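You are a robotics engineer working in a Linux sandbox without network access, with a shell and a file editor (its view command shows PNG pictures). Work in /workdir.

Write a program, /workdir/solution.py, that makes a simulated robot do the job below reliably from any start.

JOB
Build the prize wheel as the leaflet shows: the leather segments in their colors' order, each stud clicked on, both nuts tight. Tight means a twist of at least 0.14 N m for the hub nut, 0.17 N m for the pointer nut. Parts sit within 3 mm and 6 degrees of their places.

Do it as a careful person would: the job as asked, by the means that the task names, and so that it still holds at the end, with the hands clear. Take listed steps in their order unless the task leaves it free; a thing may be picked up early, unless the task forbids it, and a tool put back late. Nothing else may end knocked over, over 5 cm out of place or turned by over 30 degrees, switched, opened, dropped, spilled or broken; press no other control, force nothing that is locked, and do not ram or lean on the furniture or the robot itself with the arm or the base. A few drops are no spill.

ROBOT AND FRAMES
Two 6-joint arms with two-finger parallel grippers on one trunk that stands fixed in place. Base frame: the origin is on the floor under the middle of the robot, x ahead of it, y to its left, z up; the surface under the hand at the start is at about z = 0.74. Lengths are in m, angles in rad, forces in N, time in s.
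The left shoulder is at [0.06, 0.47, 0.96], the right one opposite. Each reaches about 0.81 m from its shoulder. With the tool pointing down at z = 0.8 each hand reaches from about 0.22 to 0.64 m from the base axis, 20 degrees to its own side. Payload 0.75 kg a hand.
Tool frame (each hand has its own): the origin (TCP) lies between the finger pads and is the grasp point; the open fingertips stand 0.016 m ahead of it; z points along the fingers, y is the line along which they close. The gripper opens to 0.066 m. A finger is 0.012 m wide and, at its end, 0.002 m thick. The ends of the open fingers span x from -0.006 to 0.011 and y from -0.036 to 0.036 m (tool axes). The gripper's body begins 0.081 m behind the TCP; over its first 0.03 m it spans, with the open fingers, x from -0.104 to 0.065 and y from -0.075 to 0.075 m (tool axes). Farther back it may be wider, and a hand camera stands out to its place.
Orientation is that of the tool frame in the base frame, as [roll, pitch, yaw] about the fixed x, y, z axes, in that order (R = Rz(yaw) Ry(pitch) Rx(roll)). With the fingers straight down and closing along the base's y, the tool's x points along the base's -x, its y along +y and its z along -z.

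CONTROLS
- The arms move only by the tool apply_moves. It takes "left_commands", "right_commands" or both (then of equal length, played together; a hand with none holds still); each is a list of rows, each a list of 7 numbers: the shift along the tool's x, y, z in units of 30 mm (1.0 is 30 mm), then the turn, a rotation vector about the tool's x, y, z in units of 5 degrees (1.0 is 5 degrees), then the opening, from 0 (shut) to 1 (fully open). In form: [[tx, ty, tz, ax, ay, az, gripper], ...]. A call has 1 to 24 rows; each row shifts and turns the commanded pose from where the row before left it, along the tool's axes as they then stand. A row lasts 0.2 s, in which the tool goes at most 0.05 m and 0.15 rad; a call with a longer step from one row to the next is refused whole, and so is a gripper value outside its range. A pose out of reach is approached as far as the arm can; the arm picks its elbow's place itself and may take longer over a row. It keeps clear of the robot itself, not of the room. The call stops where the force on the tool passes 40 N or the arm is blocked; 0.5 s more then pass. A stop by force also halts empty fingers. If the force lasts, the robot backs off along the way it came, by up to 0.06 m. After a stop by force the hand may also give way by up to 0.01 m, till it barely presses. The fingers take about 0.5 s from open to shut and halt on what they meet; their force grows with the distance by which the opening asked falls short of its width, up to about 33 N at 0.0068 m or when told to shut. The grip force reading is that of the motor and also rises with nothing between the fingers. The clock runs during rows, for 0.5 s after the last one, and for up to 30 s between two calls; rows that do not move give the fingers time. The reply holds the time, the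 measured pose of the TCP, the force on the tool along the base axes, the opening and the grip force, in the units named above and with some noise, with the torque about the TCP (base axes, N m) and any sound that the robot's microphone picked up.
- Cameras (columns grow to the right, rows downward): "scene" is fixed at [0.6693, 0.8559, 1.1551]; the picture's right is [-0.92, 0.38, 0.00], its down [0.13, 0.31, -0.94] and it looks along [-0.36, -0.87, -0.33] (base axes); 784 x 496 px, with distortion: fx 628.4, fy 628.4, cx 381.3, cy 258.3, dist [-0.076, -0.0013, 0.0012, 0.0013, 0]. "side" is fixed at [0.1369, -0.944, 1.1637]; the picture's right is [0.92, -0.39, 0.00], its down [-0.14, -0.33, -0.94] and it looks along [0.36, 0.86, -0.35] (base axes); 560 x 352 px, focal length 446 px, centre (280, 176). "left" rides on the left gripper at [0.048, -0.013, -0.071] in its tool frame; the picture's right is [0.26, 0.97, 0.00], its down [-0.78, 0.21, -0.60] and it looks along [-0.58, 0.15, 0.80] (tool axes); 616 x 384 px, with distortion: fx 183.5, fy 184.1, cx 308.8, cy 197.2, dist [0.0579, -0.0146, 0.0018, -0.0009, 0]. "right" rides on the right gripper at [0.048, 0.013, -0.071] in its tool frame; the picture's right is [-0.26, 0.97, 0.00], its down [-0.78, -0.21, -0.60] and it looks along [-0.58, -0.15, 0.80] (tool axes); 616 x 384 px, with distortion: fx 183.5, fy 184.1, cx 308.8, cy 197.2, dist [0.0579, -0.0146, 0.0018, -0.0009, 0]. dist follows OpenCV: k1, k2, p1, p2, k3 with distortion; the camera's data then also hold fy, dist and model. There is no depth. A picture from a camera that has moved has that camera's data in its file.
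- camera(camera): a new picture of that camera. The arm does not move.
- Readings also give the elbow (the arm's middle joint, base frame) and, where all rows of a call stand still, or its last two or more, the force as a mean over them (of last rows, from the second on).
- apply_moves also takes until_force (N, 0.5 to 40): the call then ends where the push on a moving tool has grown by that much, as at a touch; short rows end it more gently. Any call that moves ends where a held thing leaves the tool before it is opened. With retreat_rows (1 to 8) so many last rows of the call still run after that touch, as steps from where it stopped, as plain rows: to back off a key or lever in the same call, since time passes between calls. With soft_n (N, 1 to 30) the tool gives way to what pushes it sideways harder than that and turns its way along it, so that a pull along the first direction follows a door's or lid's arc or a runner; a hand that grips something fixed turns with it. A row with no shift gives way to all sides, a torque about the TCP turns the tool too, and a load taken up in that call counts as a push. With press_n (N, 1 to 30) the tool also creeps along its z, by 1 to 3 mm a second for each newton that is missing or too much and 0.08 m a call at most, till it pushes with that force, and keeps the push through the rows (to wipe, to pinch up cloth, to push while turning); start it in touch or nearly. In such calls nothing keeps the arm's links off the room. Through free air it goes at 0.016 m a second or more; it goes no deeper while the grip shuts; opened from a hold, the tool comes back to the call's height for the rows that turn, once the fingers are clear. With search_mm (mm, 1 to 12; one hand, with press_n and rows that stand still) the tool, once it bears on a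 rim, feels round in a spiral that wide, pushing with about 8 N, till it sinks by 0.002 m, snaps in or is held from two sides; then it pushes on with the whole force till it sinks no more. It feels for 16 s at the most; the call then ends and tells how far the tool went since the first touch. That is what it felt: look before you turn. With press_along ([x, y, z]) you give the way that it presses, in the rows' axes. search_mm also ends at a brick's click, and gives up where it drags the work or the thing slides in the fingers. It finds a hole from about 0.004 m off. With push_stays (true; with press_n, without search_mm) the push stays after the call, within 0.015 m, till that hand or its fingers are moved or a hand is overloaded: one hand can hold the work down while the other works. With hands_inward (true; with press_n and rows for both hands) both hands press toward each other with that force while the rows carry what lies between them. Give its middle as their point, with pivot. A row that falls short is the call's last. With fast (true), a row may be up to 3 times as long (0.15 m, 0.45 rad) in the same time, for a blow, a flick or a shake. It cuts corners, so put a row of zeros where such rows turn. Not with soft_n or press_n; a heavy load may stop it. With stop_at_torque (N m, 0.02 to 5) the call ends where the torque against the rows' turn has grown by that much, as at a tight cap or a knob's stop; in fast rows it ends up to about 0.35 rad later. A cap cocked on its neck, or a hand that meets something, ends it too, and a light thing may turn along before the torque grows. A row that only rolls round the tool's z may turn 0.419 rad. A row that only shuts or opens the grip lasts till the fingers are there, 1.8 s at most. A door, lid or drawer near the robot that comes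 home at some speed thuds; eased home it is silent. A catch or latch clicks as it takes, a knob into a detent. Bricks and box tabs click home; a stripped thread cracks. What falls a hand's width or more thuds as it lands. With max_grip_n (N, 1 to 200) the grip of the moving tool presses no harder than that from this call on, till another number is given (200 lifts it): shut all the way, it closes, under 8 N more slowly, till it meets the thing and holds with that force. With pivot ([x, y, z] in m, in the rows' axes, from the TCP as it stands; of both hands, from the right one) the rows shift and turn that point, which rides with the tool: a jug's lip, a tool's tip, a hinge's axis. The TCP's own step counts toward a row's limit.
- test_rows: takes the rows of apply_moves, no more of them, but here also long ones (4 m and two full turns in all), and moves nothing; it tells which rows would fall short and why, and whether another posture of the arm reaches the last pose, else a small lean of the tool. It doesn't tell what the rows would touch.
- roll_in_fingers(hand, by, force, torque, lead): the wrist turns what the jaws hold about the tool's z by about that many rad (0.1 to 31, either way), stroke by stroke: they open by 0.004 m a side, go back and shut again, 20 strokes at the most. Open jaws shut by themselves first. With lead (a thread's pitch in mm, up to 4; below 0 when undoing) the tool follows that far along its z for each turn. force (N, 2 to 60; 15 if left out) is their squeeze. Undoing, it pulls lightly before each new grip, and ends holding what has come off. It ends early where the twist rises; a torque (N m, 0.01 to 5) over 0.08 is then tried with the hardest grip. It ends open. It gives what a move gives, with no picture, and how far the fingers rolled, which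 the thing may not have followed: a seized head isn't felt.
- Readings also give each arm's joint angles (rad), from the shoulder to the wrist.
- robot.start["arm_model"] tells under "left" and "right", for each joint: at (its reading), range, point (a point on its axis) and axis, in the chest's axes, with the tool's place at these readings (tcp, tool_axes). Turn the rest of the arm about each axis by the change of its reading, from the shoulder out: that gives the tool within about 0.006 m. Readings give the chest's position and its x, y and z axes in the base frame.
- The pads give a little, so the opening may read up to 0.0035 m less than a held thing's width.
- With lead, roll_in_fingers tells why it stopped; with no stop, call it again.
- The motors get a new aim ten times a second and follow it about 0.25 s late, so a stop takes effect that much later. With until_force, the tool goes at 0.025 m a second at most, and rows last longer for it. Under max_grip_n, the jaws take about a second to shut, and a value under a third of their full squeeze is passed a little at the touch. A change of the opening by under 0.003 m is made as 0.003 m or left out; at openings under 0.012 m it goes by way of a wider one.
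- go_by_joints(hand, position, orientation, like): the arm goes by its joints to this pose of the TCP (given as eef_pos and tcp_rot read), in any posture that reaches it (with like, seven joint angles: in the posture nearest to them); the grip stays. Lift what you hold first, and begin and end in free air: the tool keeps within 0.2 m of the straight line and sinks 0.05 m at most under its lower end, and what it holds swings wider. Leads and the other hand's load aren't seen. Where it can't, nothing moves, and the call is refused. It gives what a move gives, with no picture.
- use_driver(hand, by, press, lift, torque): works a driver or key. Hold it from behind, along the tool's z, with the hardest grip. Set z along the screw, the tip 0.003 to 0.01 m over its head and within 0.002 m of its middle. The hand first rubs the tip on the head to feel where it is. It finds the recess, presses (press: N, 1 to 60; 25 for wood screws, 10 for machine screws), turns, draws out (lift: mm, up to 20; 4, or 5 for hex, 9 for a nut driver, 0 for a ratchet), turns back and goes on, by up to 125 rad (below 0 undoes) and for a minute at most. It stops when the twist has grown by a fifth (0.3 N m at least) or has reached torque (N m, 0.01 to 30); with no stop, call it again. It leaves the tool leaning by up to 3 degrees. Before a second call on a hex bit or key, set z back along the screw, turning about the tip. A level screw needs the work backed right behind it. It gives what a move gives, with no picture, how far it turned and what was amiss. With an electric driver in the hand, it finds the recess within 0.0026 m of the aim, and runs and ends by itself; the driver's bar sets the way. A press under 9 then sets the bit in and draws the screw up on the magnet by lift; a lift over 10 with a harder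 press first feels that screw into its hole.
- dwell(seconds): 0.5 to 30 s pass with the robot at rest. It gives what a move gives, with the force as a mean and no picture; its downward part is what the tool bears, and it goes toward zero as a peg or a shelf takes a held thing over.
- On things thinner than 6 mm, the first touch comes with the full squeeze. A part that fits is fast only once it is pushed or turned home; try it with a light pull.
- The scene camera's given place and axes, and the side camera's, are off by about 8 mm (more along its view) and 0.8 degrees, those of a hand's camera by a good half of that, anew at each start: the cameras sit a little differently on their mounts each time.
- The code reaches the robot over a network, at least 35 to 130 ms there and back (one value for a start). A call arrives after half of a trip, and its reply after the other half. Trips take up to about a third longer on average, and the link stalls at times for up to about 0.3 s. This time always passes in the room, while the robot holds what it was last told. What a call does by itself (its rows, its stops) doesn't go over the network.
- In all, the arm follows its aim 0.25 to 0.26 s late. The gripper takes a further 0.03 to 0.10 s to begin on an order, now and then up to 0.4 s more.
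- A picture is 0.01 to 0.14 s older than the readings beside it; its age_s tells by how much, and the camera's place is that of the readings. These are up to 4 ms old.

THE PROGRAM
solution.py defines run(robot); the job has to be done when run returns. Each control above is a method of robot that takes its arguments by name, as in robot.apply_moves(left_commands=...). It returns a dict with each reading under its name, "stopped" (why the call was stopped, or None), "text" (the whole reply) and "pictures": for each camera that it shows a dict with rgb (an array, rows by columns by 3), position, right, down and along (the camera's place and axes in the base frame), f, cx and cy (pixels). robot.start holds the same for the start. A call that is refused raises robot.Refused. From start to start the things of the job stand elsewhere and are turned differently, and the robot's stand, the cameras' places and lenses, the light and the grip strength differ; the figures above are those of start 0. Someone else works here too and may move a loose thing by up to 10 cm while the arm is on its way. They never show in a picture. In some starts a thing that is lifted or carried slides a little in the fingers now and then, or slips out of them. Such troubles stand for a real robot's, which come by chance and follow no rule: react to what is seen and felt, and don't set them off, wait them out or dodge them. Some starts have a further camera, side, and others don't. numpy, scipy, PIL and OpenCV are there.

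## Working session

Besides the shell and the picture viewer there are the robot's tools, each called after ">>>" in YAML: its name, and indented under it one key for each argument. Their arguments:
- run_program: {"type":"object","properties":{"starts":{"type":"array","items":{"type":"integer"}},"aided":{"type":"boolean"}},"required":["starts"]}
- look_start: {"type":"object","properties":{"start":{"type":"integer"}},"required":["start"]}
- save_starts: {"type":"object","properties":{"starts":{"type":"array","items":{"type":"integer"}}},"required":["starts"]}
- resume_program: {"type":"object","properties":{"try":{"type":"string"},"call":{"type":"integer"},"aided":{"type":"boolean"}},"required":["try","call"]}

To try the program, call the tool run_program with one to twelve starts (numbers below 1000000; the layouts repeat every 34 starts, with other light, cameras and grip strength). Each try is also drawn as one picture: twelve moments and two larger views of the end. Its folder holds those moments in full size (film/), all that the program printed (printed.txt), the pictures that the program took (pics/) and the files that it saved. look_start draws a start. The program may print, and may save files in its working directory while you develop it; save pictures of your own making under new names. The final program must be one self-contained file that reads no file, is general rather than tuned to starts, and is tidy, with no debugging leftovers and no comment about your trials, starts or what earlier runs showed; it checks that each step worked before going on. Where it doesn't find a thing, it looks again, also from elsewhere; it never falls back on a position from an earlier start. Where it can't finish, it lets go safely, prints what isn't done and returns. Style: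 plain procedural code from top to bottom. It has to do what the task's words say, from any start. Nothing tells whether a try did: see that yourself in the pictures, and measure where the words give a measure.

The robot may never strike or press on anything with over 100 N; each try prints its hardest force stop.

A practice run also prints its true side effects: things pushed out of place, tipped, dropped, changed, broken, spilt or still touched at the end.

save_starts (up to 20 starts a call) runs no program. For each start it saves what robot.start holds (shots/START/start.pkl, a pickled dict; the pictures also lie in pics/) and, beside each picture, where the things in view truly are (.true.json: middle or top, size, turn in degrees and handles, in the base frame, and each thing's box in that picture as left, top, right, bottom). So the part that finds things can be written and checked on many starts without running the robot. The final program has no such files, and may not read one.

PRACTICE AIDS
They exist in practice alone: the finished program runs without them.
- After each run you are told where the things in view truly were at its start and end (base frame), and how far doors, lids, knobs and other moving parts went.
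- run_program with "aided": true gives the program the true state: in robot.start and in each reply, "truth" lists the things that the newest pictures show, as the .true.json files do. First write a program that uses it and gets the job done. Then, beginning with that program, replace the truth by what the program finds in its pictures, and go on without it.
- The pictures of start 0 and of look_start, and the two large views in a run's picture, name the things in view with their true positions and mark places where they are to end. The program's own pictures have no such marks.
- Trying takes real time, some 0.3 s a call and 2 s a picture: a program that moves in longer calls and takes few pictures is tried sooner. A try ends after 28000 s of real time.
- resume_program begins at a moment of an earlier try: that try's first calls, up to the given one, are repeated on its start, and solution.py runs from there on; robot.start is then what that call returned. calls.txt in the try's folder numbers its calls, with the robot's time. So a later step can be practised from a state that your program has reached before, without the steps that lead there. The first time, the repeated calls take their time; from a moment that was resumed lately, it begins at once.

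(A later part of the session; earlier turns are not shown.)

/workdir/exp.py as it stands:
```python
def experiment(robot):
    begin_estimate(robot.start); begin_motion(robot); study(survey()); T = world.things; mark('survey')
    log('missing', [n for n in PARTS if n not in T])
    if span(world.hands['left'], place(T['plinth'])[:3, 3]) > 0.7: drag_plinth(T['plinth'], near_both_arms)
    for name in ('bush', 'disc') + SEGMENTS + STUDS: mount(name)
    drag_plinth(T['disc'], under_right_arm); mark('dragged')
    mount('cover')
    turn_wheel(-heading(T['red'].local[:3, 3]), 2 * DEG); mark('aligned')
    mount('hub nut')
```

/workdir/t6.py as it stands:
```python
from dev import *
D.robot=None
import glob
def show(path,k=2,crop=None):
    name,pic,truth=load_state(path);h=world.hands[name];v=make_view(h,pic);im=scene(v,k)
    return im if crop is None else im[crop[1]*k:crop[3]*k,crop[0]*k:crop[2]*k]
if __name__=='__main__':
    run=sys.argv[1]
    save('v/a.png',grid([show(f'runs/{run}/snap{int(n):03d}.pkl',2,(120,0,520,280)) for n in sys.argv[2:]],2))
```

```bash
cd /workdir; tail -32 runs/021_start6/log.txt | head -22 | cut -c1-150; python3 t6.py 021_start6 161 162 165 166 168 170
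```

```text
[654 896] look hub nut True 0.95 mat True 0.99
[656 897] look hub nut True 0.91
[659 900] grasp hub nut [ 0.5 -0.3  0.9  0.1  0.3 -0.2]
[662 902] look hub nut True 0.90
[662 902] held 0.0286 [ 1.2 -0.7  0.9  0.2 -0.4 -0.6]
[664 906] look hub nut True 0.90 mat None 0.99
[666 908] put down [-0.9  1.3 -0.3 -0.2  0.   0. ]
[670 911] look hub nut True 0.95
[670 911] PLAN hub nut ('right', 0, 0, np.float64(0.0))
[673 922] look hub nut True 0.89 mat True 0.99
[675 923] look hub nut True 0.87
[678 926] grasp hub nut [-1.1  0.9 -1.4  0.3 -0.4 -0.8]
[681 928] look hub nut True 0.82
[681 928] held 0.0286 [-0.2 -2.  -2.1 -0.8  0.6 -0.6]
[681 928] STATE hub nut_held call 681
[683 931] look hub nut True 0.83 plinth True 0.94
[685 932] look hub nut True 0.79 plinth None 0.94
[686 933] ready [ 0.6 -0.1 11.5 -0.1 -0.1 -0. ]
[687 934] touch [ 0.2  0.4  6.1  0.2  0.  -0.1]
[687 934] STATE hub nut_on call 687
[687 934] Traceback (most recent call last):
  File "solution.py", line 1827, in run
```

View /workdir/v/a.png

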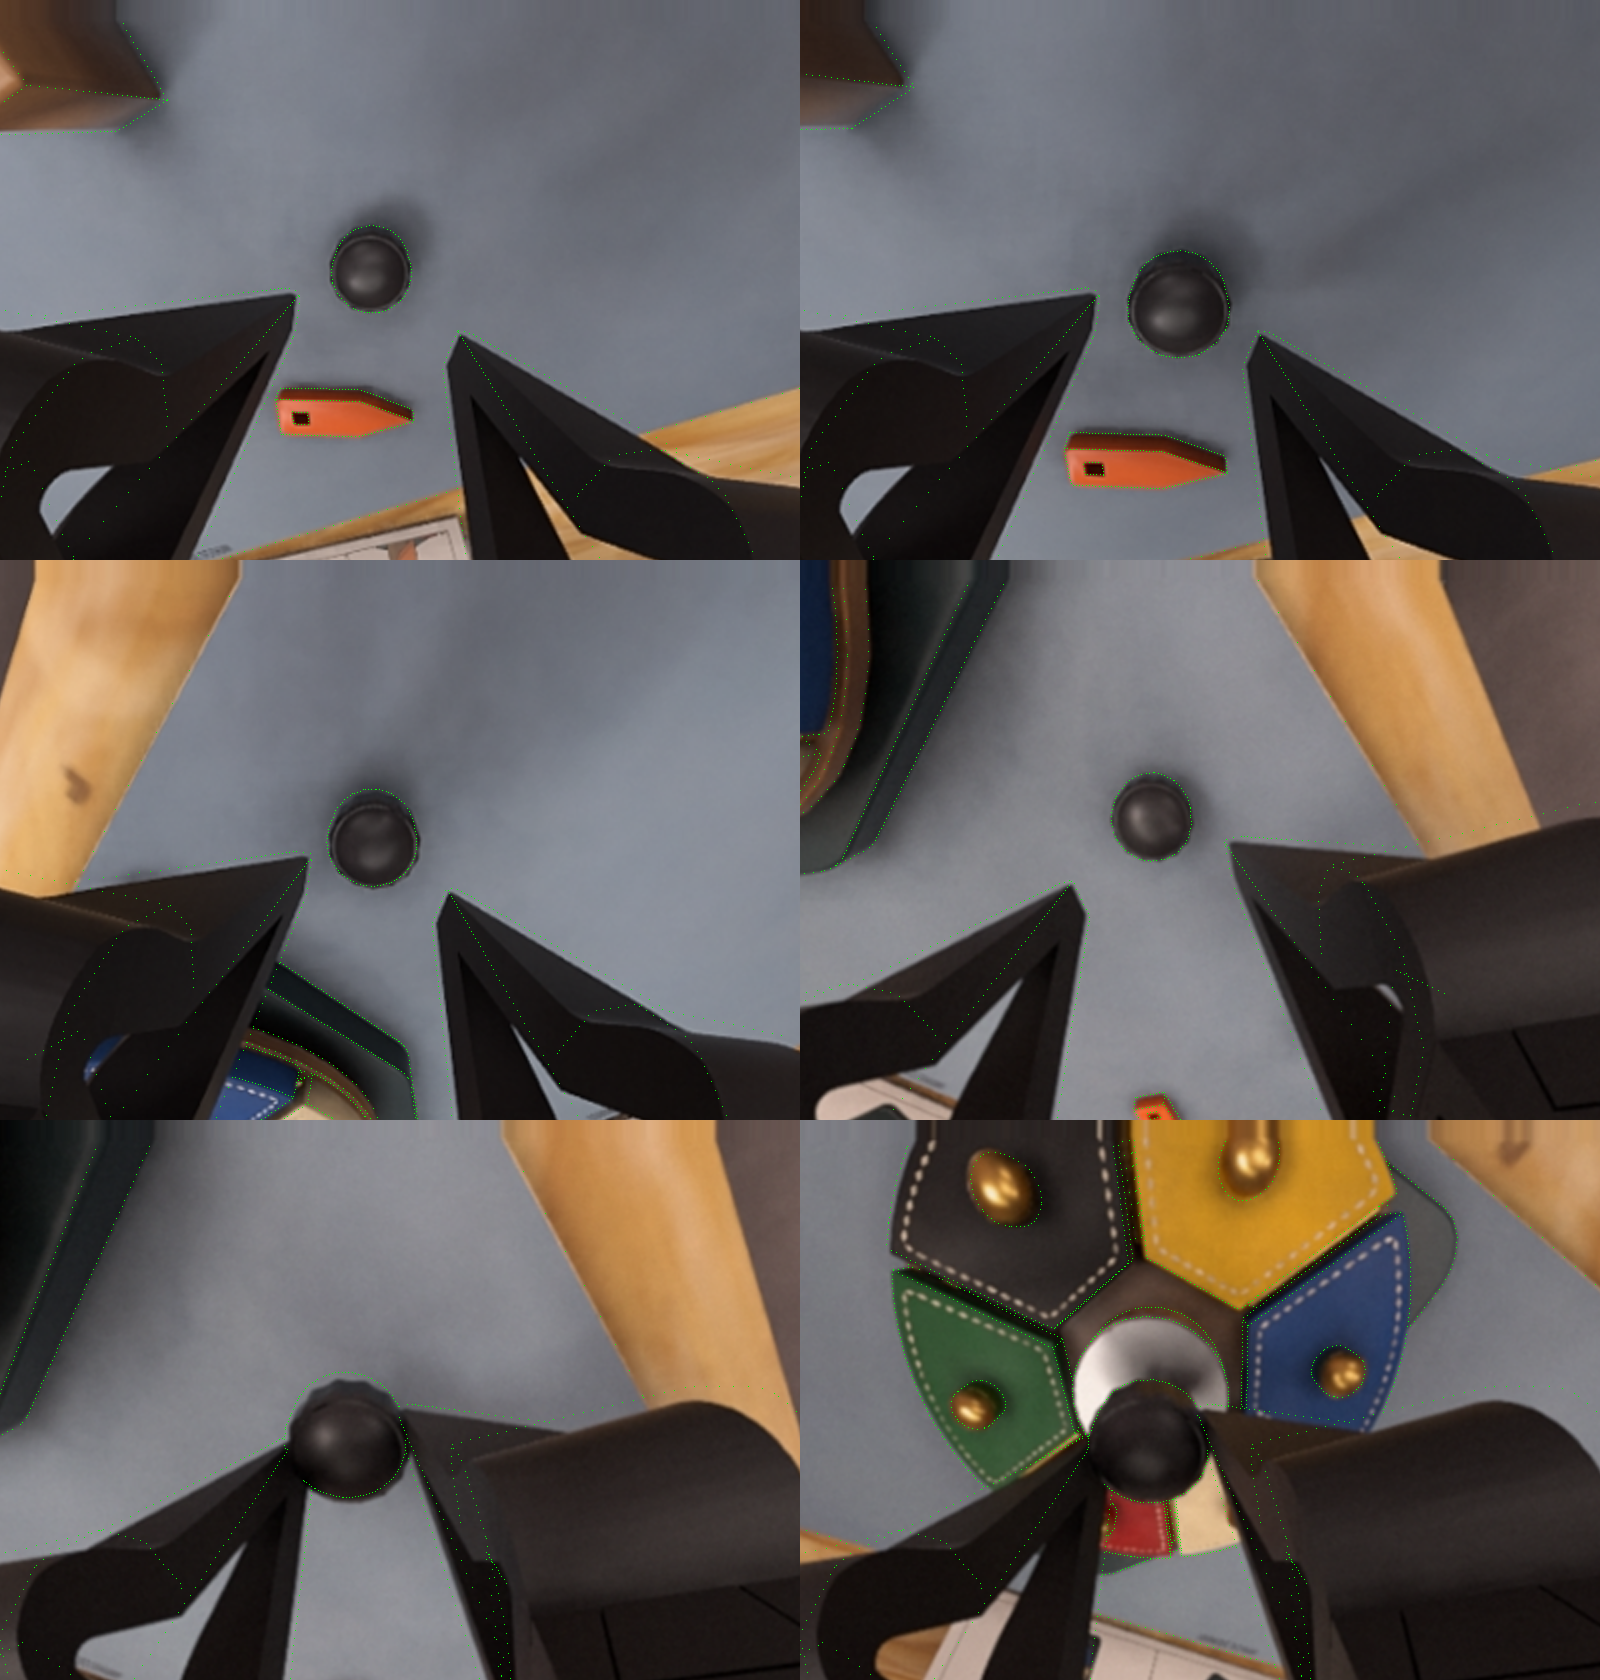

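```bash
cd /workdir && wc -l src/*.py hooks.py exp.py && cat src/a_geometry.py src/b_arms.py
```

```text
  205 src/a_geometry.py
  154 src/b_arms.py
  171 src/c_edges.py
  179 src/d_search.py
   91 src/e_survey.py
  217 src/f_motion.py
  271 src/g_plan.py
  241 src/h_handling.py
  236 src/i_job.py
   66 hooks.py
    9 exp.py
 1840 total
"""Builds the prize wheel with two arms, guided by the two hand cameras.

A Kalman filter holds the places of all parts together with the errors of both arms. Every picture
refines it by fitting the parts' edges. Lengths are in metres, except that shapes are written in mm.
"""
import itertools

import cv2
import numpy as np
from scipy.spatial import ConvexHull
from scipy.spatial.transform import Rotation

MM = 0.001
DEG = np.pi / 180
X, Y, Z = np.eye(3)


class Record:
    """Named values."""

    def __init__(self, **values):
        self.__dict__.update(values)


class Trouble(Exception):
    """A step did not work out."""


# ---------------------------------------------------------------- poses (4 x 4 matrices)

def pose(position=(0, 0, 0), rotation=np.eye(3)):
    result = np.eye(4)
    result[:3, :3], result[:3, 3] = rotation, position
    return result


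def spin(vector):
    return cv2.Rodrigues(np.asarray(vector, float))[0]


def spin_vector(rotation):
    return Rotation.from_matrix(rotation).as_rotvec()


def inverse(frame):
    return pose(-frame[:3, 3] @ frame[:3, :3], frame[:3, :3].T)


def carry(frame, points):
    return np.asarray(points) @ frame[:3, :3].T + frame[:3, 3]


def nudge(frame, step):
    """The frame shifted and turned by six numbers in its own axes."""
    return frame @ pose(step[:3], spin(step[3:]))


def gap(start, end):
    """The six numbers that nudge one frame onto another."""
    between = inverse(start) @ end
    return np.r_[between[:3, 3], spin_vector(between[:3, :3])]


def adjoint(frame):
    """Maps a small nudge of a frame to the same motion in the axes the frame is given in."""
    result = np.kron(np.eye(2), frame[:3, :3])
    result[:3, 3:] = np.cross(frame[:3, 3], frame[:3, :3].T).T
    return result


def raised(frame, height):
    return pose(height * Z) @ frame


def turned(frame, angle):
    return frame @ pose(rotation=spin(angle * Z))


def backed(frame, distance):
    return frame @ pose(-distance * Z)


def heading(vector):
    return np.arctan2(vector[1], vector[0])


def wrap(angle, period=2 * np.pi):
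    return (angle + period / 2) % period - period / 2


def lean(frame):
    """The angle between a frame's z and the vertical."""
    return np.arccos(np.clip(frame[2, 2], -1, 1))


def norm(vector):
    return np.linalg.norm(vector, axis=-1)


# ---------------------------------------------------------------- shapes (mm)

def circle(radius, corners=24, x=0.0):
    angles = np.arange(corners) * 2 * np.pi / corners
    return np.c_[x + radius * np.cos(angles), radius * np.sin(angles)]


def mirrored(half):
    return np.array(list(half) + [(x, -y) for x, y in reversed(half)], float)


def square(half, x=0.0):
    return mirrored([(x + half, half), (x - half, half)])


def rounded(outline, radius):
    points = []
    for before, corner, after in zip(np.roll(outline, 1, 0), outline, np.roll(outline, -1, 0)):
        first = heading(corner - before)
        bend = wrap(heading(after - corner) - first)
        centre = corner + spin(first * Z)[:2, :2] @ [-radius * np.tan(bend / 2), radius]
        points += [centre + radius * np.array([np.sin(a), -np.cos(a)]) for a in first + np.linspace(0, bend, 6)]
    return np.array(points)


def level(outline, height):
    return np.c_[outline, np.full(len(outline), height)]


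def prism(outline, bottom, top):
    return np.vstack([level(outline, bottom), level(outline, top)])


def lathed(profile, corners=24):
    return np.vstack([level(circle(radius, corners), height) for radius, height in profile])


def solid(pieces, holes=(), width=0.0, symmetry=0):
    """A shape made of convex pieces, with the rims of its holes as further edges.

    width is the width at which it is gripped, symmetry the number of like turns (0 if round).
    """
    hulls, ends, normals, sharp = [], [], [], []
    for points in pieces:
        points = np.asarray(points, float) * MM
        hull = ConvexHull(points)
        middle = (points.min(0) + points.max(0)) / 2
        hulls.append(Record(points=points[hull.vertices], planes=np.unique(hull.equations.round(7), axis=0),
                            middle=middle, radius=norm(points - middle).max()))
        for face, neighbours in enumerate(hull.neighbors):
            for corner, other in enumerate(neighbours):
                pair = hull.equations[[face, other], :3]
                if other > face and pair[0] @ pair[1] < 0.99999:
                    ends.append(points[np.delete(hull.simplices[face], corner)])
                    normals.append(pair)
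                    sharp.append(pair[0] @ pair[1] < 0.6)
    for rim in holes:
        for edge in zip(rim * MM, np.roll(rim, 1, 0) * MM):
            ends.append(edge)
            normals.append([Z if rim[0, 2] > 0 else -Z] * 2)
            sharp.append(True)
    points = np.vstack([hull.points for hull in hulls])
    middle = (points.min(0) + points.max(0)) / 2
    return Record(hulls=hulls, ends=np.array(ends), normals=np.array(normals), sharp=np.array(sharp), points=points,
                  middle=middle, radius=norm(points - middle).max(), height=points[:, 2].max(),
                  width=width * MM, symmetry=symmetry)


def bored(outline, height, hole, width, symmetry):
    return solid([prism(outline, 0, height)], [level(hole, height), level(hole, 0)], width, symmetry)


TABLE, MAT = 0.740, 0.752
MAT_SIZE = np.array([0.33, 0.84])
PIN_CIRCLE, POINTER_PIN = 66.3 * MM, 125.4 * MM
SEGMENT_ARC = [(91 * np.cos(a) - 66.3, 91 * np.sin(a)) for a in np.linspace(2, 28.1, 7) * DEG]
SHAPES = {
    'mat': solid([prism(mirrored([(165, 420), (-165, 420)]), 0, 12)], symmetry=2),
    'plinth': solid([prism(rounded(mirrored([(150, 25), (59.6, 95), (-95, 95)]), 19.7), 0, 19.4),
                     prism(circle(4.8, 12), 19.4, 79.2), prism(circle(2.6, 8), 79.2, 85.5),
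                     prism(square(3.65, 125.4), 19.4, 87.3), prism(circle(2.6, 8, 125.4), 87.3, 96)], [], 9.6, 1),
    'bush': bored(circle(19, 36), 16, circle(5.2), 38, 0),
    'disc': solid([prism(circle(93, 72), 0, 7.5), prism(circle(12.7), 7.5, 34)]
                  + [prism(circle(2.85, 10, 66.3), 7.5, 30) @ spin(k * 60 * DEG * Z) for k in range(6)]
                  + [prism(mirrored([(89.2, 1), (42.6, 1)]), 7.5, 11.8) @ spin((k * 60 + 30) * DEG * Z)
                     for k in range(6)], [level(circle(5.3), 34)], 26, 6),
    'segment': bored(mirrored(SEGMENT_ARC + [(-31.3, 16.8)]), 14, circle(3.1, 16), 56, 1),
    'stud': solid([lathed([(7.5, 0), (7.5, 10), (6.9, 12.3), (5.3, 14.2), (2.9, 15.5), (0.5, 16)], 20)],
                  [level(circle(3.1, 12), 0)], 15),
    'cover': bored(circle(26, 36), 18, circle(5.5), 52, 0),
    'hub nut': solid([lathed([(8, 0), (8, 7)], 16), lathed([(15, 7), (15, 18), (11, 22), (4, 24)])], width=30),
    'post': bored(square(11), 60, square(4), 22, 4),
    'arrow': bored(mirrored([(58.7, 0.3), (29.7, 12), (-11.3, 11.55)]), 10, square(4), 23.5, 1),
    'pointer nut': solid([lathed([(7, 0), (7, 7)], 16), lathed([(12, 7), (12, 17)])], [level(circle(3), 17)], 24),
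}


# One finger in the tool's axes, with y counted outward from its pad.
BLADE = np.array([(-1.2, 0.1, 16), (8.9, 0.1, 16), (-1.2, 2.1, 16), (8.9, 2.1, 16),
                  (-27.1, 7.2, -57), (12, 7.2, -57), (-27.1, 11.8, -57), (25, 28.7, -57)])
KNUCKLE = np.array([(x + 17.5, y, z - 49.7) for x, z in circle(10.5, 10) for y in (7, 27)])
FINGER_ROOT = np.array([(x, y, z) for x, z in ((-28, -57), (24, -57), (-32, -81), (36, -81)) for y in (7, 28)])
CUBE = np.array(list(itertools.product((-1, 1), repeat=3)))
FINGER = solid([(piece[:, None] + 0.9 * CUBE).reshape(-1, 3) for piece in (BLADE, KNUCKLE, FINGER_ROOT)])
BODY = np.array([(x, y, z) for x in (-104, 65) for y in (-75, 75) for z in (-81, -130)])
GRIPPER_CORNERS = np.vstack([BODY, [(x, y, 16) for x in (-2, 9) for y in (-36, 36)]]) * MM


# ---------------------------------------------------------------- the arms' kinematics

SIDES = {'left': -1, 'right': 1}
LINKS = np.array([np.hypot(0.0595, 0.3), 0.3, 0.1997])
KINK = np.arctan2(0.0595, 0.3)
JOINT_RANGE = np.array([[-1.5, -1.7, 0.75, -1.4, 0.25, -2.85], [1.9, 1.15, 2.9, 1.4, 2.05, 2.85]])


def chain(side, joints, links=LINKS):
    """The tool's pose from the shoulder, and the motions that its joints and link lengths cause."""
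    frame, motions, stretches = np.eye(4), [], []
    for axis, angle, link in ((side * Z, joints[0], None), (Y, joints[1] + KINK, 0), (Y, joints[2] - KINK, 1),
                              (side * Z, joints[3], None), (Y, joints[4], None), (side * Z, joints[5], 2)):
        motions.append(adjoint(frame)[:, 3:] @ axis)
        frame = frame @ pose(rotation=spin(axis * angle))
        if link is not None:
            stretches.append(np.r_[frame[:3, 2], 0, 0, 0])
            frame = frame @ pose(links[link] * Z)
    return frame, np.array(motions + stretches).T


def joints_for(side, tool, links=LINKS):
    """The joint angles that put the tool at a pose from the shoulder, with the elbow up."""
    wrist = tool[:3, 3] - links[2] * tool[:3, 2]
    bend = np.arccos(np.clip((wrist @ wrist - links[:2] @ links[:2]) / (2 * links[0] * links[1]), -1, 1))
    upper = np.arctan2(norm(wrist[:2]), wrist[2]) - heading(links[:2] @ [[1, 0], [np.cos(bend), np.sin(bend)]])
    rest = (spin(heading(wrist) * Z) @ spin((upper + bend) * Y)).T @ tool[:3, :3]
    return np.array([side * heading(wrist), upper - KINK, bend + KINK, side * heading(rest[:2, 2]),
                     np.arccos(np.clip(rest[2, 2], -1, 1)), side * np.arctan2(rest[2, 1], -rest[2, 0])])


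def tool_axes(yaw, tilt=0.0, toward=None):
    """The tool pointing down with its camera looking along yaw, its tip then swung toward a heading."""
    toward = yaw if toward is None else toward
    return spin(tilt * np.array([np.sin(toward), -np.cos(toward), 0])) @ spin(yaw * Z) @ np.diag([-1.0, 1, -1])


# ---------------------------------------------------------------- the estimate of arms and things

WOBBLE = np.r_[[0.4 * MM] * 3, [0.0025] * 3]
world = Record()


def tool_reading(reply, name):
    return pose(reply[name + '_eef_pos'], Rotation.from_euler('xyz', reply[name + '_tcp_rot']).as_matrix())


def camera_reading(picture):
    axes = Rotation.from_matrix(np.c_[picture['right'], picture['down'], picture['along']])
    return pose(picture['position'], axes.as_matrix())


def begin_estimate(start):
    world.nodes, world.things, world.hands = [], {}, {}
    world.covariance = np.zeros((0, 0))
    for name, side in SIDES.items():
        shoulder = pose([0.06, -0.47 * side, 0.96])
        base = add_node(None, shoulder, np.r_[4 * MM, 3 * MM, 3 * MM, 0.005, 0.005, 0.003])
        hand = add_node(base, np.eye(4), np.r_[[0.012] * 3, [0.04] * 3, [3 * MM] * 3])
        hand.name, hand.side, hand.shoulder, hand.errors, hand.held = name, side, shoulder, np.zeros(9), None
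        hand.wobble = add_node(hand, np.eye(4), WOBBLE)
        hand.mount = inverse(tool_reading(start, name)) @ camera_reading(start['pictures'][name])
        hand.camera = add_node(hand.wobble, hand.mount, np.r_[[4 * MM] * 3, [0.008] * 3])
        hand.opening, hand.mat_tone = start[name + '_grip_width'], np.array([4.95, -0.04, -0.08])
        set_joints(hand, joints_for(side, inverse(shoulder) @ tool_reading(start, name)))
        world.hands[name] = hand


def add_node(parent, local, doubt):
    """A frame that rides on its parent, with its own errors in the filter."""
    size = len(world.covariance)
    node = Record(parent=parent, local=local, slot=slice(size, size + len(doubt)), errors=None)
    world.covariance = np.pad(world.covariance, (0, len(doubt)))
    world.nodes.append(node)
    forget(node, doubt)
    return node


def forget(node, doubt):
    world.covariance[node.slot] = world.covariance[:, node.slot] = 0
    loosen(node, doubt)


def loosen(node, doubt, frame=None):
    """Allows for a node having moved by so much, in its own axes or in those of a frame."""
    axes = np.eye(len(doubt)) if frame is None else adjoint(inverse(place(node)) @ frame)
    world.covariance[node.slot, node.slot] += axes @ np.diag(np.square(doubt)) @ axes.T


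def place(node):
    return np.eye(4) if node is None else place(node.parent) @ node.local


def sway(node):
    """How the filter's errors move a node, in base axes."""
    if node is None:
        return np.zeros((6, len(world.covariance)))
    result = sway(node.parent)
    if node.errors is None:
        result[:, node.slot] = adjoint(place(node))
    else:
        result[:, node.slot] = adjoint(place(node.parent)) @ node.motions
    return result


def relative_sway(node, other):
    """How the filter's errors nudge a node as seen from another."""
    return adjoint(inverse(place(node))) @ (sway(node) - sway(other))


def pose_arm(hand):
    hand.local, hand.motions = chain(hand.side, hand.joints + hand.errors[:6], LINKS + hand.errors[6:])


def set_joints(hand, joints):
    hand.joints = joints
    hand.wobble.local = np.eye(4)
    forget(hand.wobble, WOBBLE)
    pose_arm(hand)


def correct(rows, misses):
    """The filter's update from measurements that are scaled to a noise of one."""
    spread = world.covariance @ rows.T
    gain = np.linalg.solve(rows @ spread + np.eye(len(rows)), spread.T).T
    world.covariance -= gain @ spread.T
    world.covariance = (world.covariance + world.covariance.T) / 2
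    change = gain @ misses
    for node in world.nodes:
        if node.errors is None:
            node.local = nudge(node.local, change[node.slot])
        else:
            node.errors += change[node.slot]
            pose_arm(node)


def hang(node, parent):
    """From now on the node rides on another parent."""
    change = np.eye(len(world.covariance))
    change[node.slot] = relative_sway(node, parent)
    world.covariance = change @ world.covariance @ change.T
    node.local, node.parent = inverse(place(parent)) @ place(node), parent


def put_thing(name, kind, frame, covariance):
    """Enters a thing into the estimate, or starts anew with it."""
    thing = world.things.setdefault(name, world.things.get(name) or add_node(None, frame, np.zeros(6)))
    thing.name, thing.kind, thing.shape, thing.parent, thing.local = name, kind, SHAPES[kind], None, frame
    thing.score, thing.seen, thing.sure, thing.mounted = 0.0, None, True, False
    forget(thing, np.zeros(6))
    world.covariance[thing.slot, thing.slot] = covariance
    return thing
```

```bash
cd /workdir && cat src/f_motion.py src/h_handling.py
```

```text
# ---------------------------------------------------------------- moving an arm

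FULL_OPENING = 0.066
TRAVEL_HEIGHT = 0.878
JOINT_STIFFNESS = np.array([43, 265, 227, 10.4, 37, 10.4])
PAD = np.array([3.5, 0, 11]) * MM


def begin_motion(robot):
    world.robot = robot
    for hand in world.hands.values():
        hand.slack, hand.grip, hand.reply = np.zeros(6), 1.0, robot.start
        hand.command = hand.joints - droop(hand, hand.joints)[0]


def joints_at(hand, tool):
    """The joint readings at which the tool truly has a pose."""
    return joints_for(hand.side, inverse(place(hand.parent)) @ tool, LINKS + hand.errors[6:]) - hand.errors[:6]


def tool_at(hand, joints):
    return place(hand.parent) @ chain(hand.side, joints + hand.errors[:6], LINKS + hand.errors[6:])[0]


def reachable(hand, tool, stretch=0.0):
    joints = joints_at(hand, tool)
    return (joints > JOINT_RANGE[0] - stretch * (np.arange(6) == 2)).all() and (joints < JOINT_RANGE[1]).all()


def levers(hand, joints, point):
    """How fast each joint moves a point of the tool."""
    frame, motions = chain(hand.side, joints)
    return motions[:3, :6] + np.cross(motions[3:, :6].T, carry(frame, point)).T


def droop(hand, joints):
    """How far the joints sag under the arm's weight, and how far their friction lets them trail."""
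    speeds = levers(hand, joints, -0.1 * Z)
    sag = -speeds[2] * [0, 0.04, 0.033, 0, 0, 0]
    return sag, np.array([0.0022 / norm(speeds[:, 0]), -0.026 * speeds[2, 1], 0.008, 0.003, 0.003, 0.0045])


def free_joints(hand):
    """Where the joints come to rest under their present aim if nothing touches the arm."""
    sag, play = droop(hand, hand.joints)
    return hand.command + sag - play * hand.slack


def anchor(hand, share=1.0):
    """Infers from the readings of a free arm where its motors aim."""
    hand.command = hand.command + share * (hand.joints - free_joints(hand))


def recall(hand):
    """Puts the arm of the estimate where the last readings have it."""
    hand.opening = hand.reply[hand.name + '_grip_width']
    set_joints(hand, joints_for(hand.side, inverse(hand.shoulder) @ tool_reading(hand.reply, hand.name)))


def take_reply(hand, reply):
    hand.reply = reply
    recall(hand)
    if 'commanded pose is now the measured one' in reply['text']:
        hand.command, hand.slack = hand.joints, np.zeros(6)


def drive(hand, path, **options):
    """Sends the motors' aim through a list of joint angles."""
    rows = []
    for joints in path:
        start, frame = hand.command, chain(hand.side, hand.command)[0]
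        whole = gap(frame, chain(hand.side, joints)[0])
        count = int(max(norm(whole[:3]) / 0.04, norm(whole[3:]) / 0.13, abs(joints - start).max() / 0.16)) + 1
        for share in np.arange(1, count + 1) / count:
            before, frame = frame, chain(hand.side, start + share * (joints - start))[0]
            rows.append([*(gap(before, frame) / np.repeat([0.03, 5 * DEG], 3)).tolist(), float(hand.grip)])
        hand.command, hand.slack = joints, np.clip(hand.slack + (joints - start) / droop(hand, joints)[1], -1, 1)
    for first in range(0, len(rows), 24):
        take_reply(hand, world.robot.apply_moves(**{hand.name + '_commands': rows[first:first + 24]}, **options))
        if hand.reply['stopped']:
            anchor(hand, 'commanded pose is now the measured one' not in hand.reply['text'])
            raise Trouble(f'the {hand.name} arm was stopped: {hand.reply["stopped"]}')


def follow(hand, path, force=None, learn=0.5):
    """Moves the joints along a path in spite of sag and friction, bearing on what it touches with a force.

    learn is how far the end of the path may be trusted to lie in free air.
    """
    aims, before, slack = [], free_joints(hand), hand.slack
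    for joints in path:
        sag, play = droop(hand, joints)
        if force is not None:
            joints = joints + force @ levers(hand, joints, PAD) / JOINT_STIFFNESS
        slack = np.where(abs(joints - before) > 5e-4, np.sign(joints - before), slack)
        aims.append(joints - sag + play * slack)
        before = joints
    drive(hand, aims)
    anchor(hand, learn if force is None else 0.0)


def line(hand, start, goal, spacing=0.02):
    """Joint angles along a straight move of the tool."""
    step = gap(start, goal)
    count = int(max(norm(step[:3]) / spacing, norm(step[3:]) / 0.1)) + 1
    return [joints_at(hand, nudge(start, step * share)) for share in np.arange(1, count + 1) / count]


def glide(hand, goal, spacing=0.02, **options):
    follow(hand, line(hand, place(hand), goal, spacing), **options)


def settle(hand, goal, tolerance=1 * MM, tries=4):
    """Corrects a free arm until the pads are where the goal has them, above all sideways."""
    for _ in range(tries):
        miss = carry(goal, PAD) - carry(place(hand), PAD)
        if norm(gap(place(hand), goal)[3:]) > 1.2 * DEG:
            glide(hand, goal)
        elif norm(miss * [1, 1, 0.4]) > tolerance:
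            pulls = levers(hand, hand.joints, PAD)[:, :3]
            step = np.linalg.solve(pulls.T @ pulls + 1e-3 * np.eye(3), pulls.T @ miss)
            follow(hand, [hand.joints + np.r_[step, 0, 0, 0]])


def relax(hand):
    """Takes all push out of the arm, which friction then holds where it is."""
    drive(hand, [hand.joints - droop(hand, hand.joints)[0]])
    hand.slack = np.zeros(6)


def set_grip(hand, opening):
    """Opens or shuts the fingers on the spot."""
    hand.grip = min(opening / FULL_OPENING, 1.0)
    take_reply(hand, world.robot.apply_moves(**{hand.name + '_commands': [[0] * 6 + [float(hand.grip)]]}))


def lowest(hand, tool):
    """How far down the gripper and its load reach."""
    points = [carry(tool, GRIPPER_CORNERS)]
    if hand.held:
        points.append(carry(tool @ hand.held.local, hand.held.shape.points))
    return np.vstack(points)[:, 2].min()


def aloft(hand, tool):
    """The pose raised over all parts, and drawn toward the shoulder if it is too far out there."""
    tool = raised(tool, max(0.0, TRAVEL_HEIGHT - lowest(hand, tool)))
    inward = (hand.shoulder - tool)[:3, 3] * [1, 1, 0]
    while joints_at(hand, tool)[2] < JOINT_RANGE[0, 2] - 0.15 and norm(tool[:2, 3] - hand.shoulder[:2, 3]) > 0.3:
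        tool = pose(0.005 * inward) @ tool
    return tool


def sweep(hand, goal):
    """Takes the tool up, over everything and down to a goal."""
    start, end = aloft(hand, place(hand)), aloft(hand, goal)
    path = line(hand, place(hand), start, 0.035)
    twists = joints_at(hand, start)[5], joints_at(hand, end)[5]
    wrists = [carry(frame, -LINKS[2] * Z) for frame in (start, end)]
    count = int(max(norm(wrists[1] - wrists[0]) / 0.07, abs(twists[1] - twists[0]) / 0.25, 2)) + 1
    for share in np.arange(1, count + 1) / count:
        axis = (1 - share) * start[:3, 2] + share * end[:3, 2]
        axes = tool_axes(0, np.arctan2(norm(axis[:2]), -axis[2]), heading(axis))
        joints = joints_at(hand, pose((1 - share) * wrists[0] + share * wrists[1] + LINKS[2] * axes[:, 2], axes))
        joints[5] = (1 - share) * twists[0] + share * twists[1]
        path.append(joints_at(hand, aloft(hand, tool_at(hand, joints))))
    follow(hand, path + path[-1:] + line(hand, end, goal, 0.03), learn=1.0)


def park(hand):
    rest = pose([0.28, -0.5 * hand.side, 0.98], tool_axes(0))
    if norm((place(hand) - rest)[:3, 3]) > 0.05:
        sweep(hand, rest)


def travel(hand, goal):
    """Takes the tool to a goal, with the other arm out of the way."""
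    for other in world.hands.values():
        if other is not hand:
            park(other)
    sweep(hand, goal)


def snap(hand):
    view = make_view(hand, world.robot.camera(camera=hand.name)['pictures'][hand.name])
    enter(view)
    return view


def outward(hand, point):
    return heading(np.asarray(point) - hand.shoulder[:3, 3])


def span(hand, points):
    """The level distance of points from a hand's shoulder."""
    return norm(np.asarray(points)[..., :2] - hand.shoulder[:2, 3])


def nearest_hand(point):
    return min(world.hands.values(), key=lambda hand: span(hand, point))


def survey():
    """Pictures of the whole work area from both hands."""
    views = []
    for hand in world.hands.values():
        hand.grip = 1.0
        for x, y, z in ((0.29, 0.1, 0.96), (0.37, 0.06, 0.97), (0.46, 0.14, 0.96), (0.56, 0.4, 0.95),
                        (0.45, 0.44, 0.96), (0.31, 0.42, 0.96)):
            point = np.array([x, -hand.side * y - 0.05, z])
            goals = (pose(point, tool_axes(15 * DEG * hand.side, tilt * DEG, outward(hand, point)))
                     for tilt in range(0, 45, 4))
            travel(hand, next(goal for goal in goals if reachable(hand, goal)))
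            views.append(snap(hand))
    return views


# ---------------------------------------------------------------- keeping track of the parts

def middle(thing):
    return carry(place(thing), thing.shape.middle)


def unsettle(thing, amount):
    """Allows for a thing having moved by some millimetres in the ways that are open to it."""
    if thing.parent in world.hands.values():
        loosen(thing, amount * np.array([MM, 0.1 * MM, MM, 0.003, 0.03, 0.003]), place(thing.parent) @ pose(PAD))
    elif thing.mounted and thing.kind == 'disc':
        loosen(thing, amount * MM / PIN_CIRCLE * np.r_[0, 0, 0, 0, 0, 1])
    elif not thing.mounted:
        loosen(thing, amount * np.array([MM, MM, 0.05 * MM, 0.001, 0.001, 0.3 * MM / thing.shape.radius]),
               pose(middle(thing)))


def look(hand, *things):
    """Takes a picture and fits things in it. Each thing's `seen` tells whether the picture bore it out."""
    view = snap(hand)
    for thing in things:
        thing.seen = track(view, thing)
        if thing.seen is False and thing.kind != 'mat':
            unsettle(thing, 5)
            thing.seen = track(view, thing)
    log('look', *('%s %s %.2f' % (t.name, t.seen, t.score) for t in things))
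    return view


def vantage(hand, point, distance, twist=0.0):
    """A free pose of the tool that points at a spot from about that far."""
    way = outward(hand, point)
    choices = itertools.product((0, 0.02, 0.04, 0.07, 0.1, 0.15, 0.2), range(0, 50, 8))
    for extra, tilt in sorted(choices, key=lambda choice: choice[0] + choice[1] * MM):
        tool = backed(pose(point, tool_axes(way + twist, tilt * DEG, way)), distance + extra)
        if strain(hand, tool) < np.inf and room(tool, FULL_OPENING) > 0.012:
            return tool
    raise Trouble('there is no place to look from')


def views_of(point, distance, twists):
    hand = nearest_hand(point)
    hand.grip, views = 1.0, []
    for twist in twists:
        travel(hand, vantage(hand, point, distance, twist * DEG))
        views.append(snap(hand))
    return views


def locate(name):
    """Makes sure of where and how a loose part lies, looking ever wider for it."""
    thing = world.things.get(name)
    if thing and thing.sure:
        return thing
    tumbled = PARTS[name][0] in TUMBLERS
    for wider in range(3):
        if wider == 1 and thing:
            find_part(name, views_of(last_seen, 0.13, (-70, 70)), tumbled, (last_seen, 0.25))
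        elif wider == 2:
            find_part(name, survey(), tumbled)
        if name in world.things:
            thing, last_seen = world.things[name], middle(world.things[name]) * [1, 1, 0] + (MAT + 0.01) * Z
            if find_part(name, views_of(last_seen, 0.035 + thing.shape.radius, (-60, 60)), tumbled, (last_seen, 0.04)):
                log('located', name, middle(thing), 'lean %.0f' % (lean(place(thing)) / DEG), truth_near(thing))
                return thing
        log('not found', name, wider)
    raise Trouble(f'the {name} is not to be found')


# ---------------------------------------------------------------- picking and placing

def over(hand, tool, height):
    """A pose above another, drawn back along the fingers as far as the arm's reach demands."""
    ways = [raised(backed(tool, share * height), (1 - share) * height) for share in np.linspace(0, 1, 5)]
    return next((way for way in ways if reachable(hand, way, 0.1)), ways[-1])


def same_turn(frame, like):
    """A round part's pose, turned about its axis to resemble another."""
    between = inverse(frame) @ like
    return turned(frame, np.arctan2(between[1, 0] - between[0, 1], between[0, 0] + between[1, 1]))


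def grasp(thing, plan):
    """Shuts the fingers on a thing."""
    hand, first = plan.hand, place(thing)
    hand.grip = approach_opening(thing) / FULL_OPENING

    def goal():
        return (place(thing) if thing.shape.symmetry else same_turn(place(thing), first)) @ plan.grip

    travel(hand, over(hand, goal(), 0.06))
    look(hand, thing, world.things['mat'])
    if thing.seen is False:
        thing.sure = False
        raise Trouble(f'the {thing.name} is not where it was')
    glide(hand, over(hand, goal(), 0.024))
    look(hand, thing)
    if thing.seen is False or room(goal(), approach_opening(thing)) < -1 * MM or not reachable(hand, goal(), 0.1):
        thing.sure = thing.seen
        raise Trouble(f'the {thing.name} cannot be gripped as planned')
    settle(hand, over(hand, goal(), 0.02), 1.5 * MM, 2)
    glide(hand, raised(goal(), 1 * MM), 0.01)
    settle(hand, goal(), 1 * MM, 2)
    log('grasp', thing.name, mmdeg(gap(goal(), place(hand))))
    set_grip(hand, 0)
    if abs(hand.opening + 1.2 * MM - thing.shape.width) > 3 * MM:
        log('opening', hand.opening)
        thing.sure = False
        raise Trouble(f'the fingers missed the {thing.name}')


def take(thing, plan):
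    """Grips a thing and lifts it."""
    hand = plan.hand
    grasp(thing, plan)
    hang(thing, hand)
    hand.held, thing.mounted = thing, False
    loosen(thing, np.r_[1 * MM, 1.5 * MM, 0.5 * MM, 0.02, 0.02, 0.04], place(hand) @ pose(PAD))
    glide(hand, over(hand, place(hand), 0.03))
    look(hand, thing)
    log('held', hand.opening, mmdeg(gap(inverse(plan.grip), thing.local)))
    check_hold(hand)


def check_hold(hand):
    if abs(hand.opening + 1.2 * MM - hand.held.shape.width) > 4 * MM:
        raise Trouble(f'the {hand.held.name} has slipped')


def open_and_back_off(hand, thing):
    relax(hand)
    set_grip(hand, release_opening(thing))
    glide(hand, over(hand, place(hand), 0.04))


def put_down(hand, target):
    """Leaves the held thing on the mat."""
    thing = hand.held

    def goal():
        frame = target if lean(target) > 5 * DEG or thing.shape.symmetry else same_turn(target, place(thing))
        return set_on_floor(thing, inverse(thing.local), frame @ inverse(thing.local))

    travel(hand, over(hand, set_on_floor(thing, inverse(thing.local), target @ inverse(thing.local)), 0.025))
    unsettle(thing, 1)
    look(hand, thing, world.things['mat'])
    check_hold(hand)
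    glide(hand, raised(goal(), 3 * MM))
    glide(hand, goal(), force=-1.5 * Z)
    log('put down', mmdeg(gap(goal(), place(hand))))
    hang(thing, None)
    hand.held = None
    open_and_back_off(hand, thing)
    if lean(place(thing)) < 50 * DEG:
        upright = rested(thing.shape, same_turn(np.eye(4), place(thing))[:3, :3], middle(thing))
        put_thing(thing.name, thing.kind, upright, np.diag(np.square([2 * MM, 2 * MM, 0.3 * MM, 0.003, 0.003, 0.05])))
        look(hand, thing)
    thing.sure = lean(target) < 5 * DEG and thing.seen


def stroke(thing, plan, push):
    """Moves a thing by pressing the fingertips on its top."""
    hand, before = plan.hand, place(thing)
    hand.grip = plan.opening / FULL_OPENING
    travel(hand, over(hand, plan.tools[0], 0.035))
    look(hand, thing)
    if thing.seen is False and not thing.mounted:
        thing.sure = False
        raise Trouble(f'the {thing.name} is not where it was')
    tools = [place(thing) @ inverse(before) @ tool for tool in plan.tools]
    glide(hand, raised(tools[0], 5 * MM))
    glide(hand, tools[0], force=-push * Z)
    start = place(hand)
    follow(hand, [joints_at(hand, tool) for tool in tools[1:] + tools[-1:]], force=-push * Z)
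    log('stroke', mmdeg(gap(tools[0], start)), mmdeg(gap(tools[-1], place(hand))))
    end = place(hand)
    relax(hand)
    glide(hand, over(hand, place(hand), 0.04))
    return start, end


def wheel_turn():
    return heading(world.things['disc'].local[:3, 0])


def turn_wheel(goal, tolerance):
    """Dials the wheel to an angle on the plinth."""
    disc = world.things['disc']
    for _ in range(8):
        rest = wrap(goal - wheel_turn())
        log('wheel', rest / DEG)
        if abs(rest) < tolerance:
            return
        step = rest / np.ceil(abs(rest) / (75 * DEG))
        plan = plan_dial(step) or plan_dial(step / 2)
        if plan is None:
            raise Trouble('the wheel is out of reach')
        tips = [carry(inverse(place(disc)) @ tool, FINGERTIP.mean(0)) for tool in stroke(disc, plan, 3.5)]
        disc.local = turned(disc.local, wrap(heading(tips[1]) - heading(tips[0])))
        unsettle(disc, 3 + 5 * abs(step))
        before = wheel_turn()
        look(plan.hand, disc)
        log('dial error', wrap(wheel_turn() - before) / DEG, truth_line(['disc']))
    raise Trouble('the wheel does not turn as it should')


def slide(thing):
    plan = plan_slide(thing) if thing.kind in ('segment', 'arrow') else None
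    if plan is None:
        thing.sure = False
        raise Trouble(f'the {thing.name} is out of reach')
    start, end = stroke(thing, plan, 5)
    thing.local = end @ inverse(start) @ thing.local
    thing.sure = False


def drag_plinth(handle, rate):
    """Slides the plinth over the mat for as long as that improves its place."""
    plinth = world.things['plinth']
    for _ in range(3):
        plan = plan_drag(handle, rate)
        if plan is None:
            return
        hand = plan.hand
        log('DRAG', hand.name, plan.tilt, plan.shift)
        grasp(handle, plan)
        start = place(hand)
        path = line(hand, start, pose(plan.shift) @ start, 0.008)
        follow(hand, path + path[-1:], force=8 * plan.shift / norm(plan.shift) - 3 * Z)
        log('dragged', (place(hand) - start)[:3, 3], force(hand))
        relax(hand)
        plinth.local = pose((carry(place(hand), PAD) - carry(start, PAD)) * [1, 1, 0]) @ plinth.local
        loosen(plinth, [3 * MM, 3 * MM, 0, 0, 0, 0.03 + 0.6 * norm(plan.shift)])
        unsettle(world.things['disc'], 5)
        open_and_back_off(hand, handle)
        travel(hand, vantage(hand, place(plinth)[:3, 3] + 0.06 * Z, 0.11, 0.0))
        look(hand, plinth, world.things['disc'], world.things['mat'])
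        log('plinth', place(plinth)[:3, 3], heading(place(plinth)[:3, 0]) / DEG, truth_line(['plinth', 'disc']))
```

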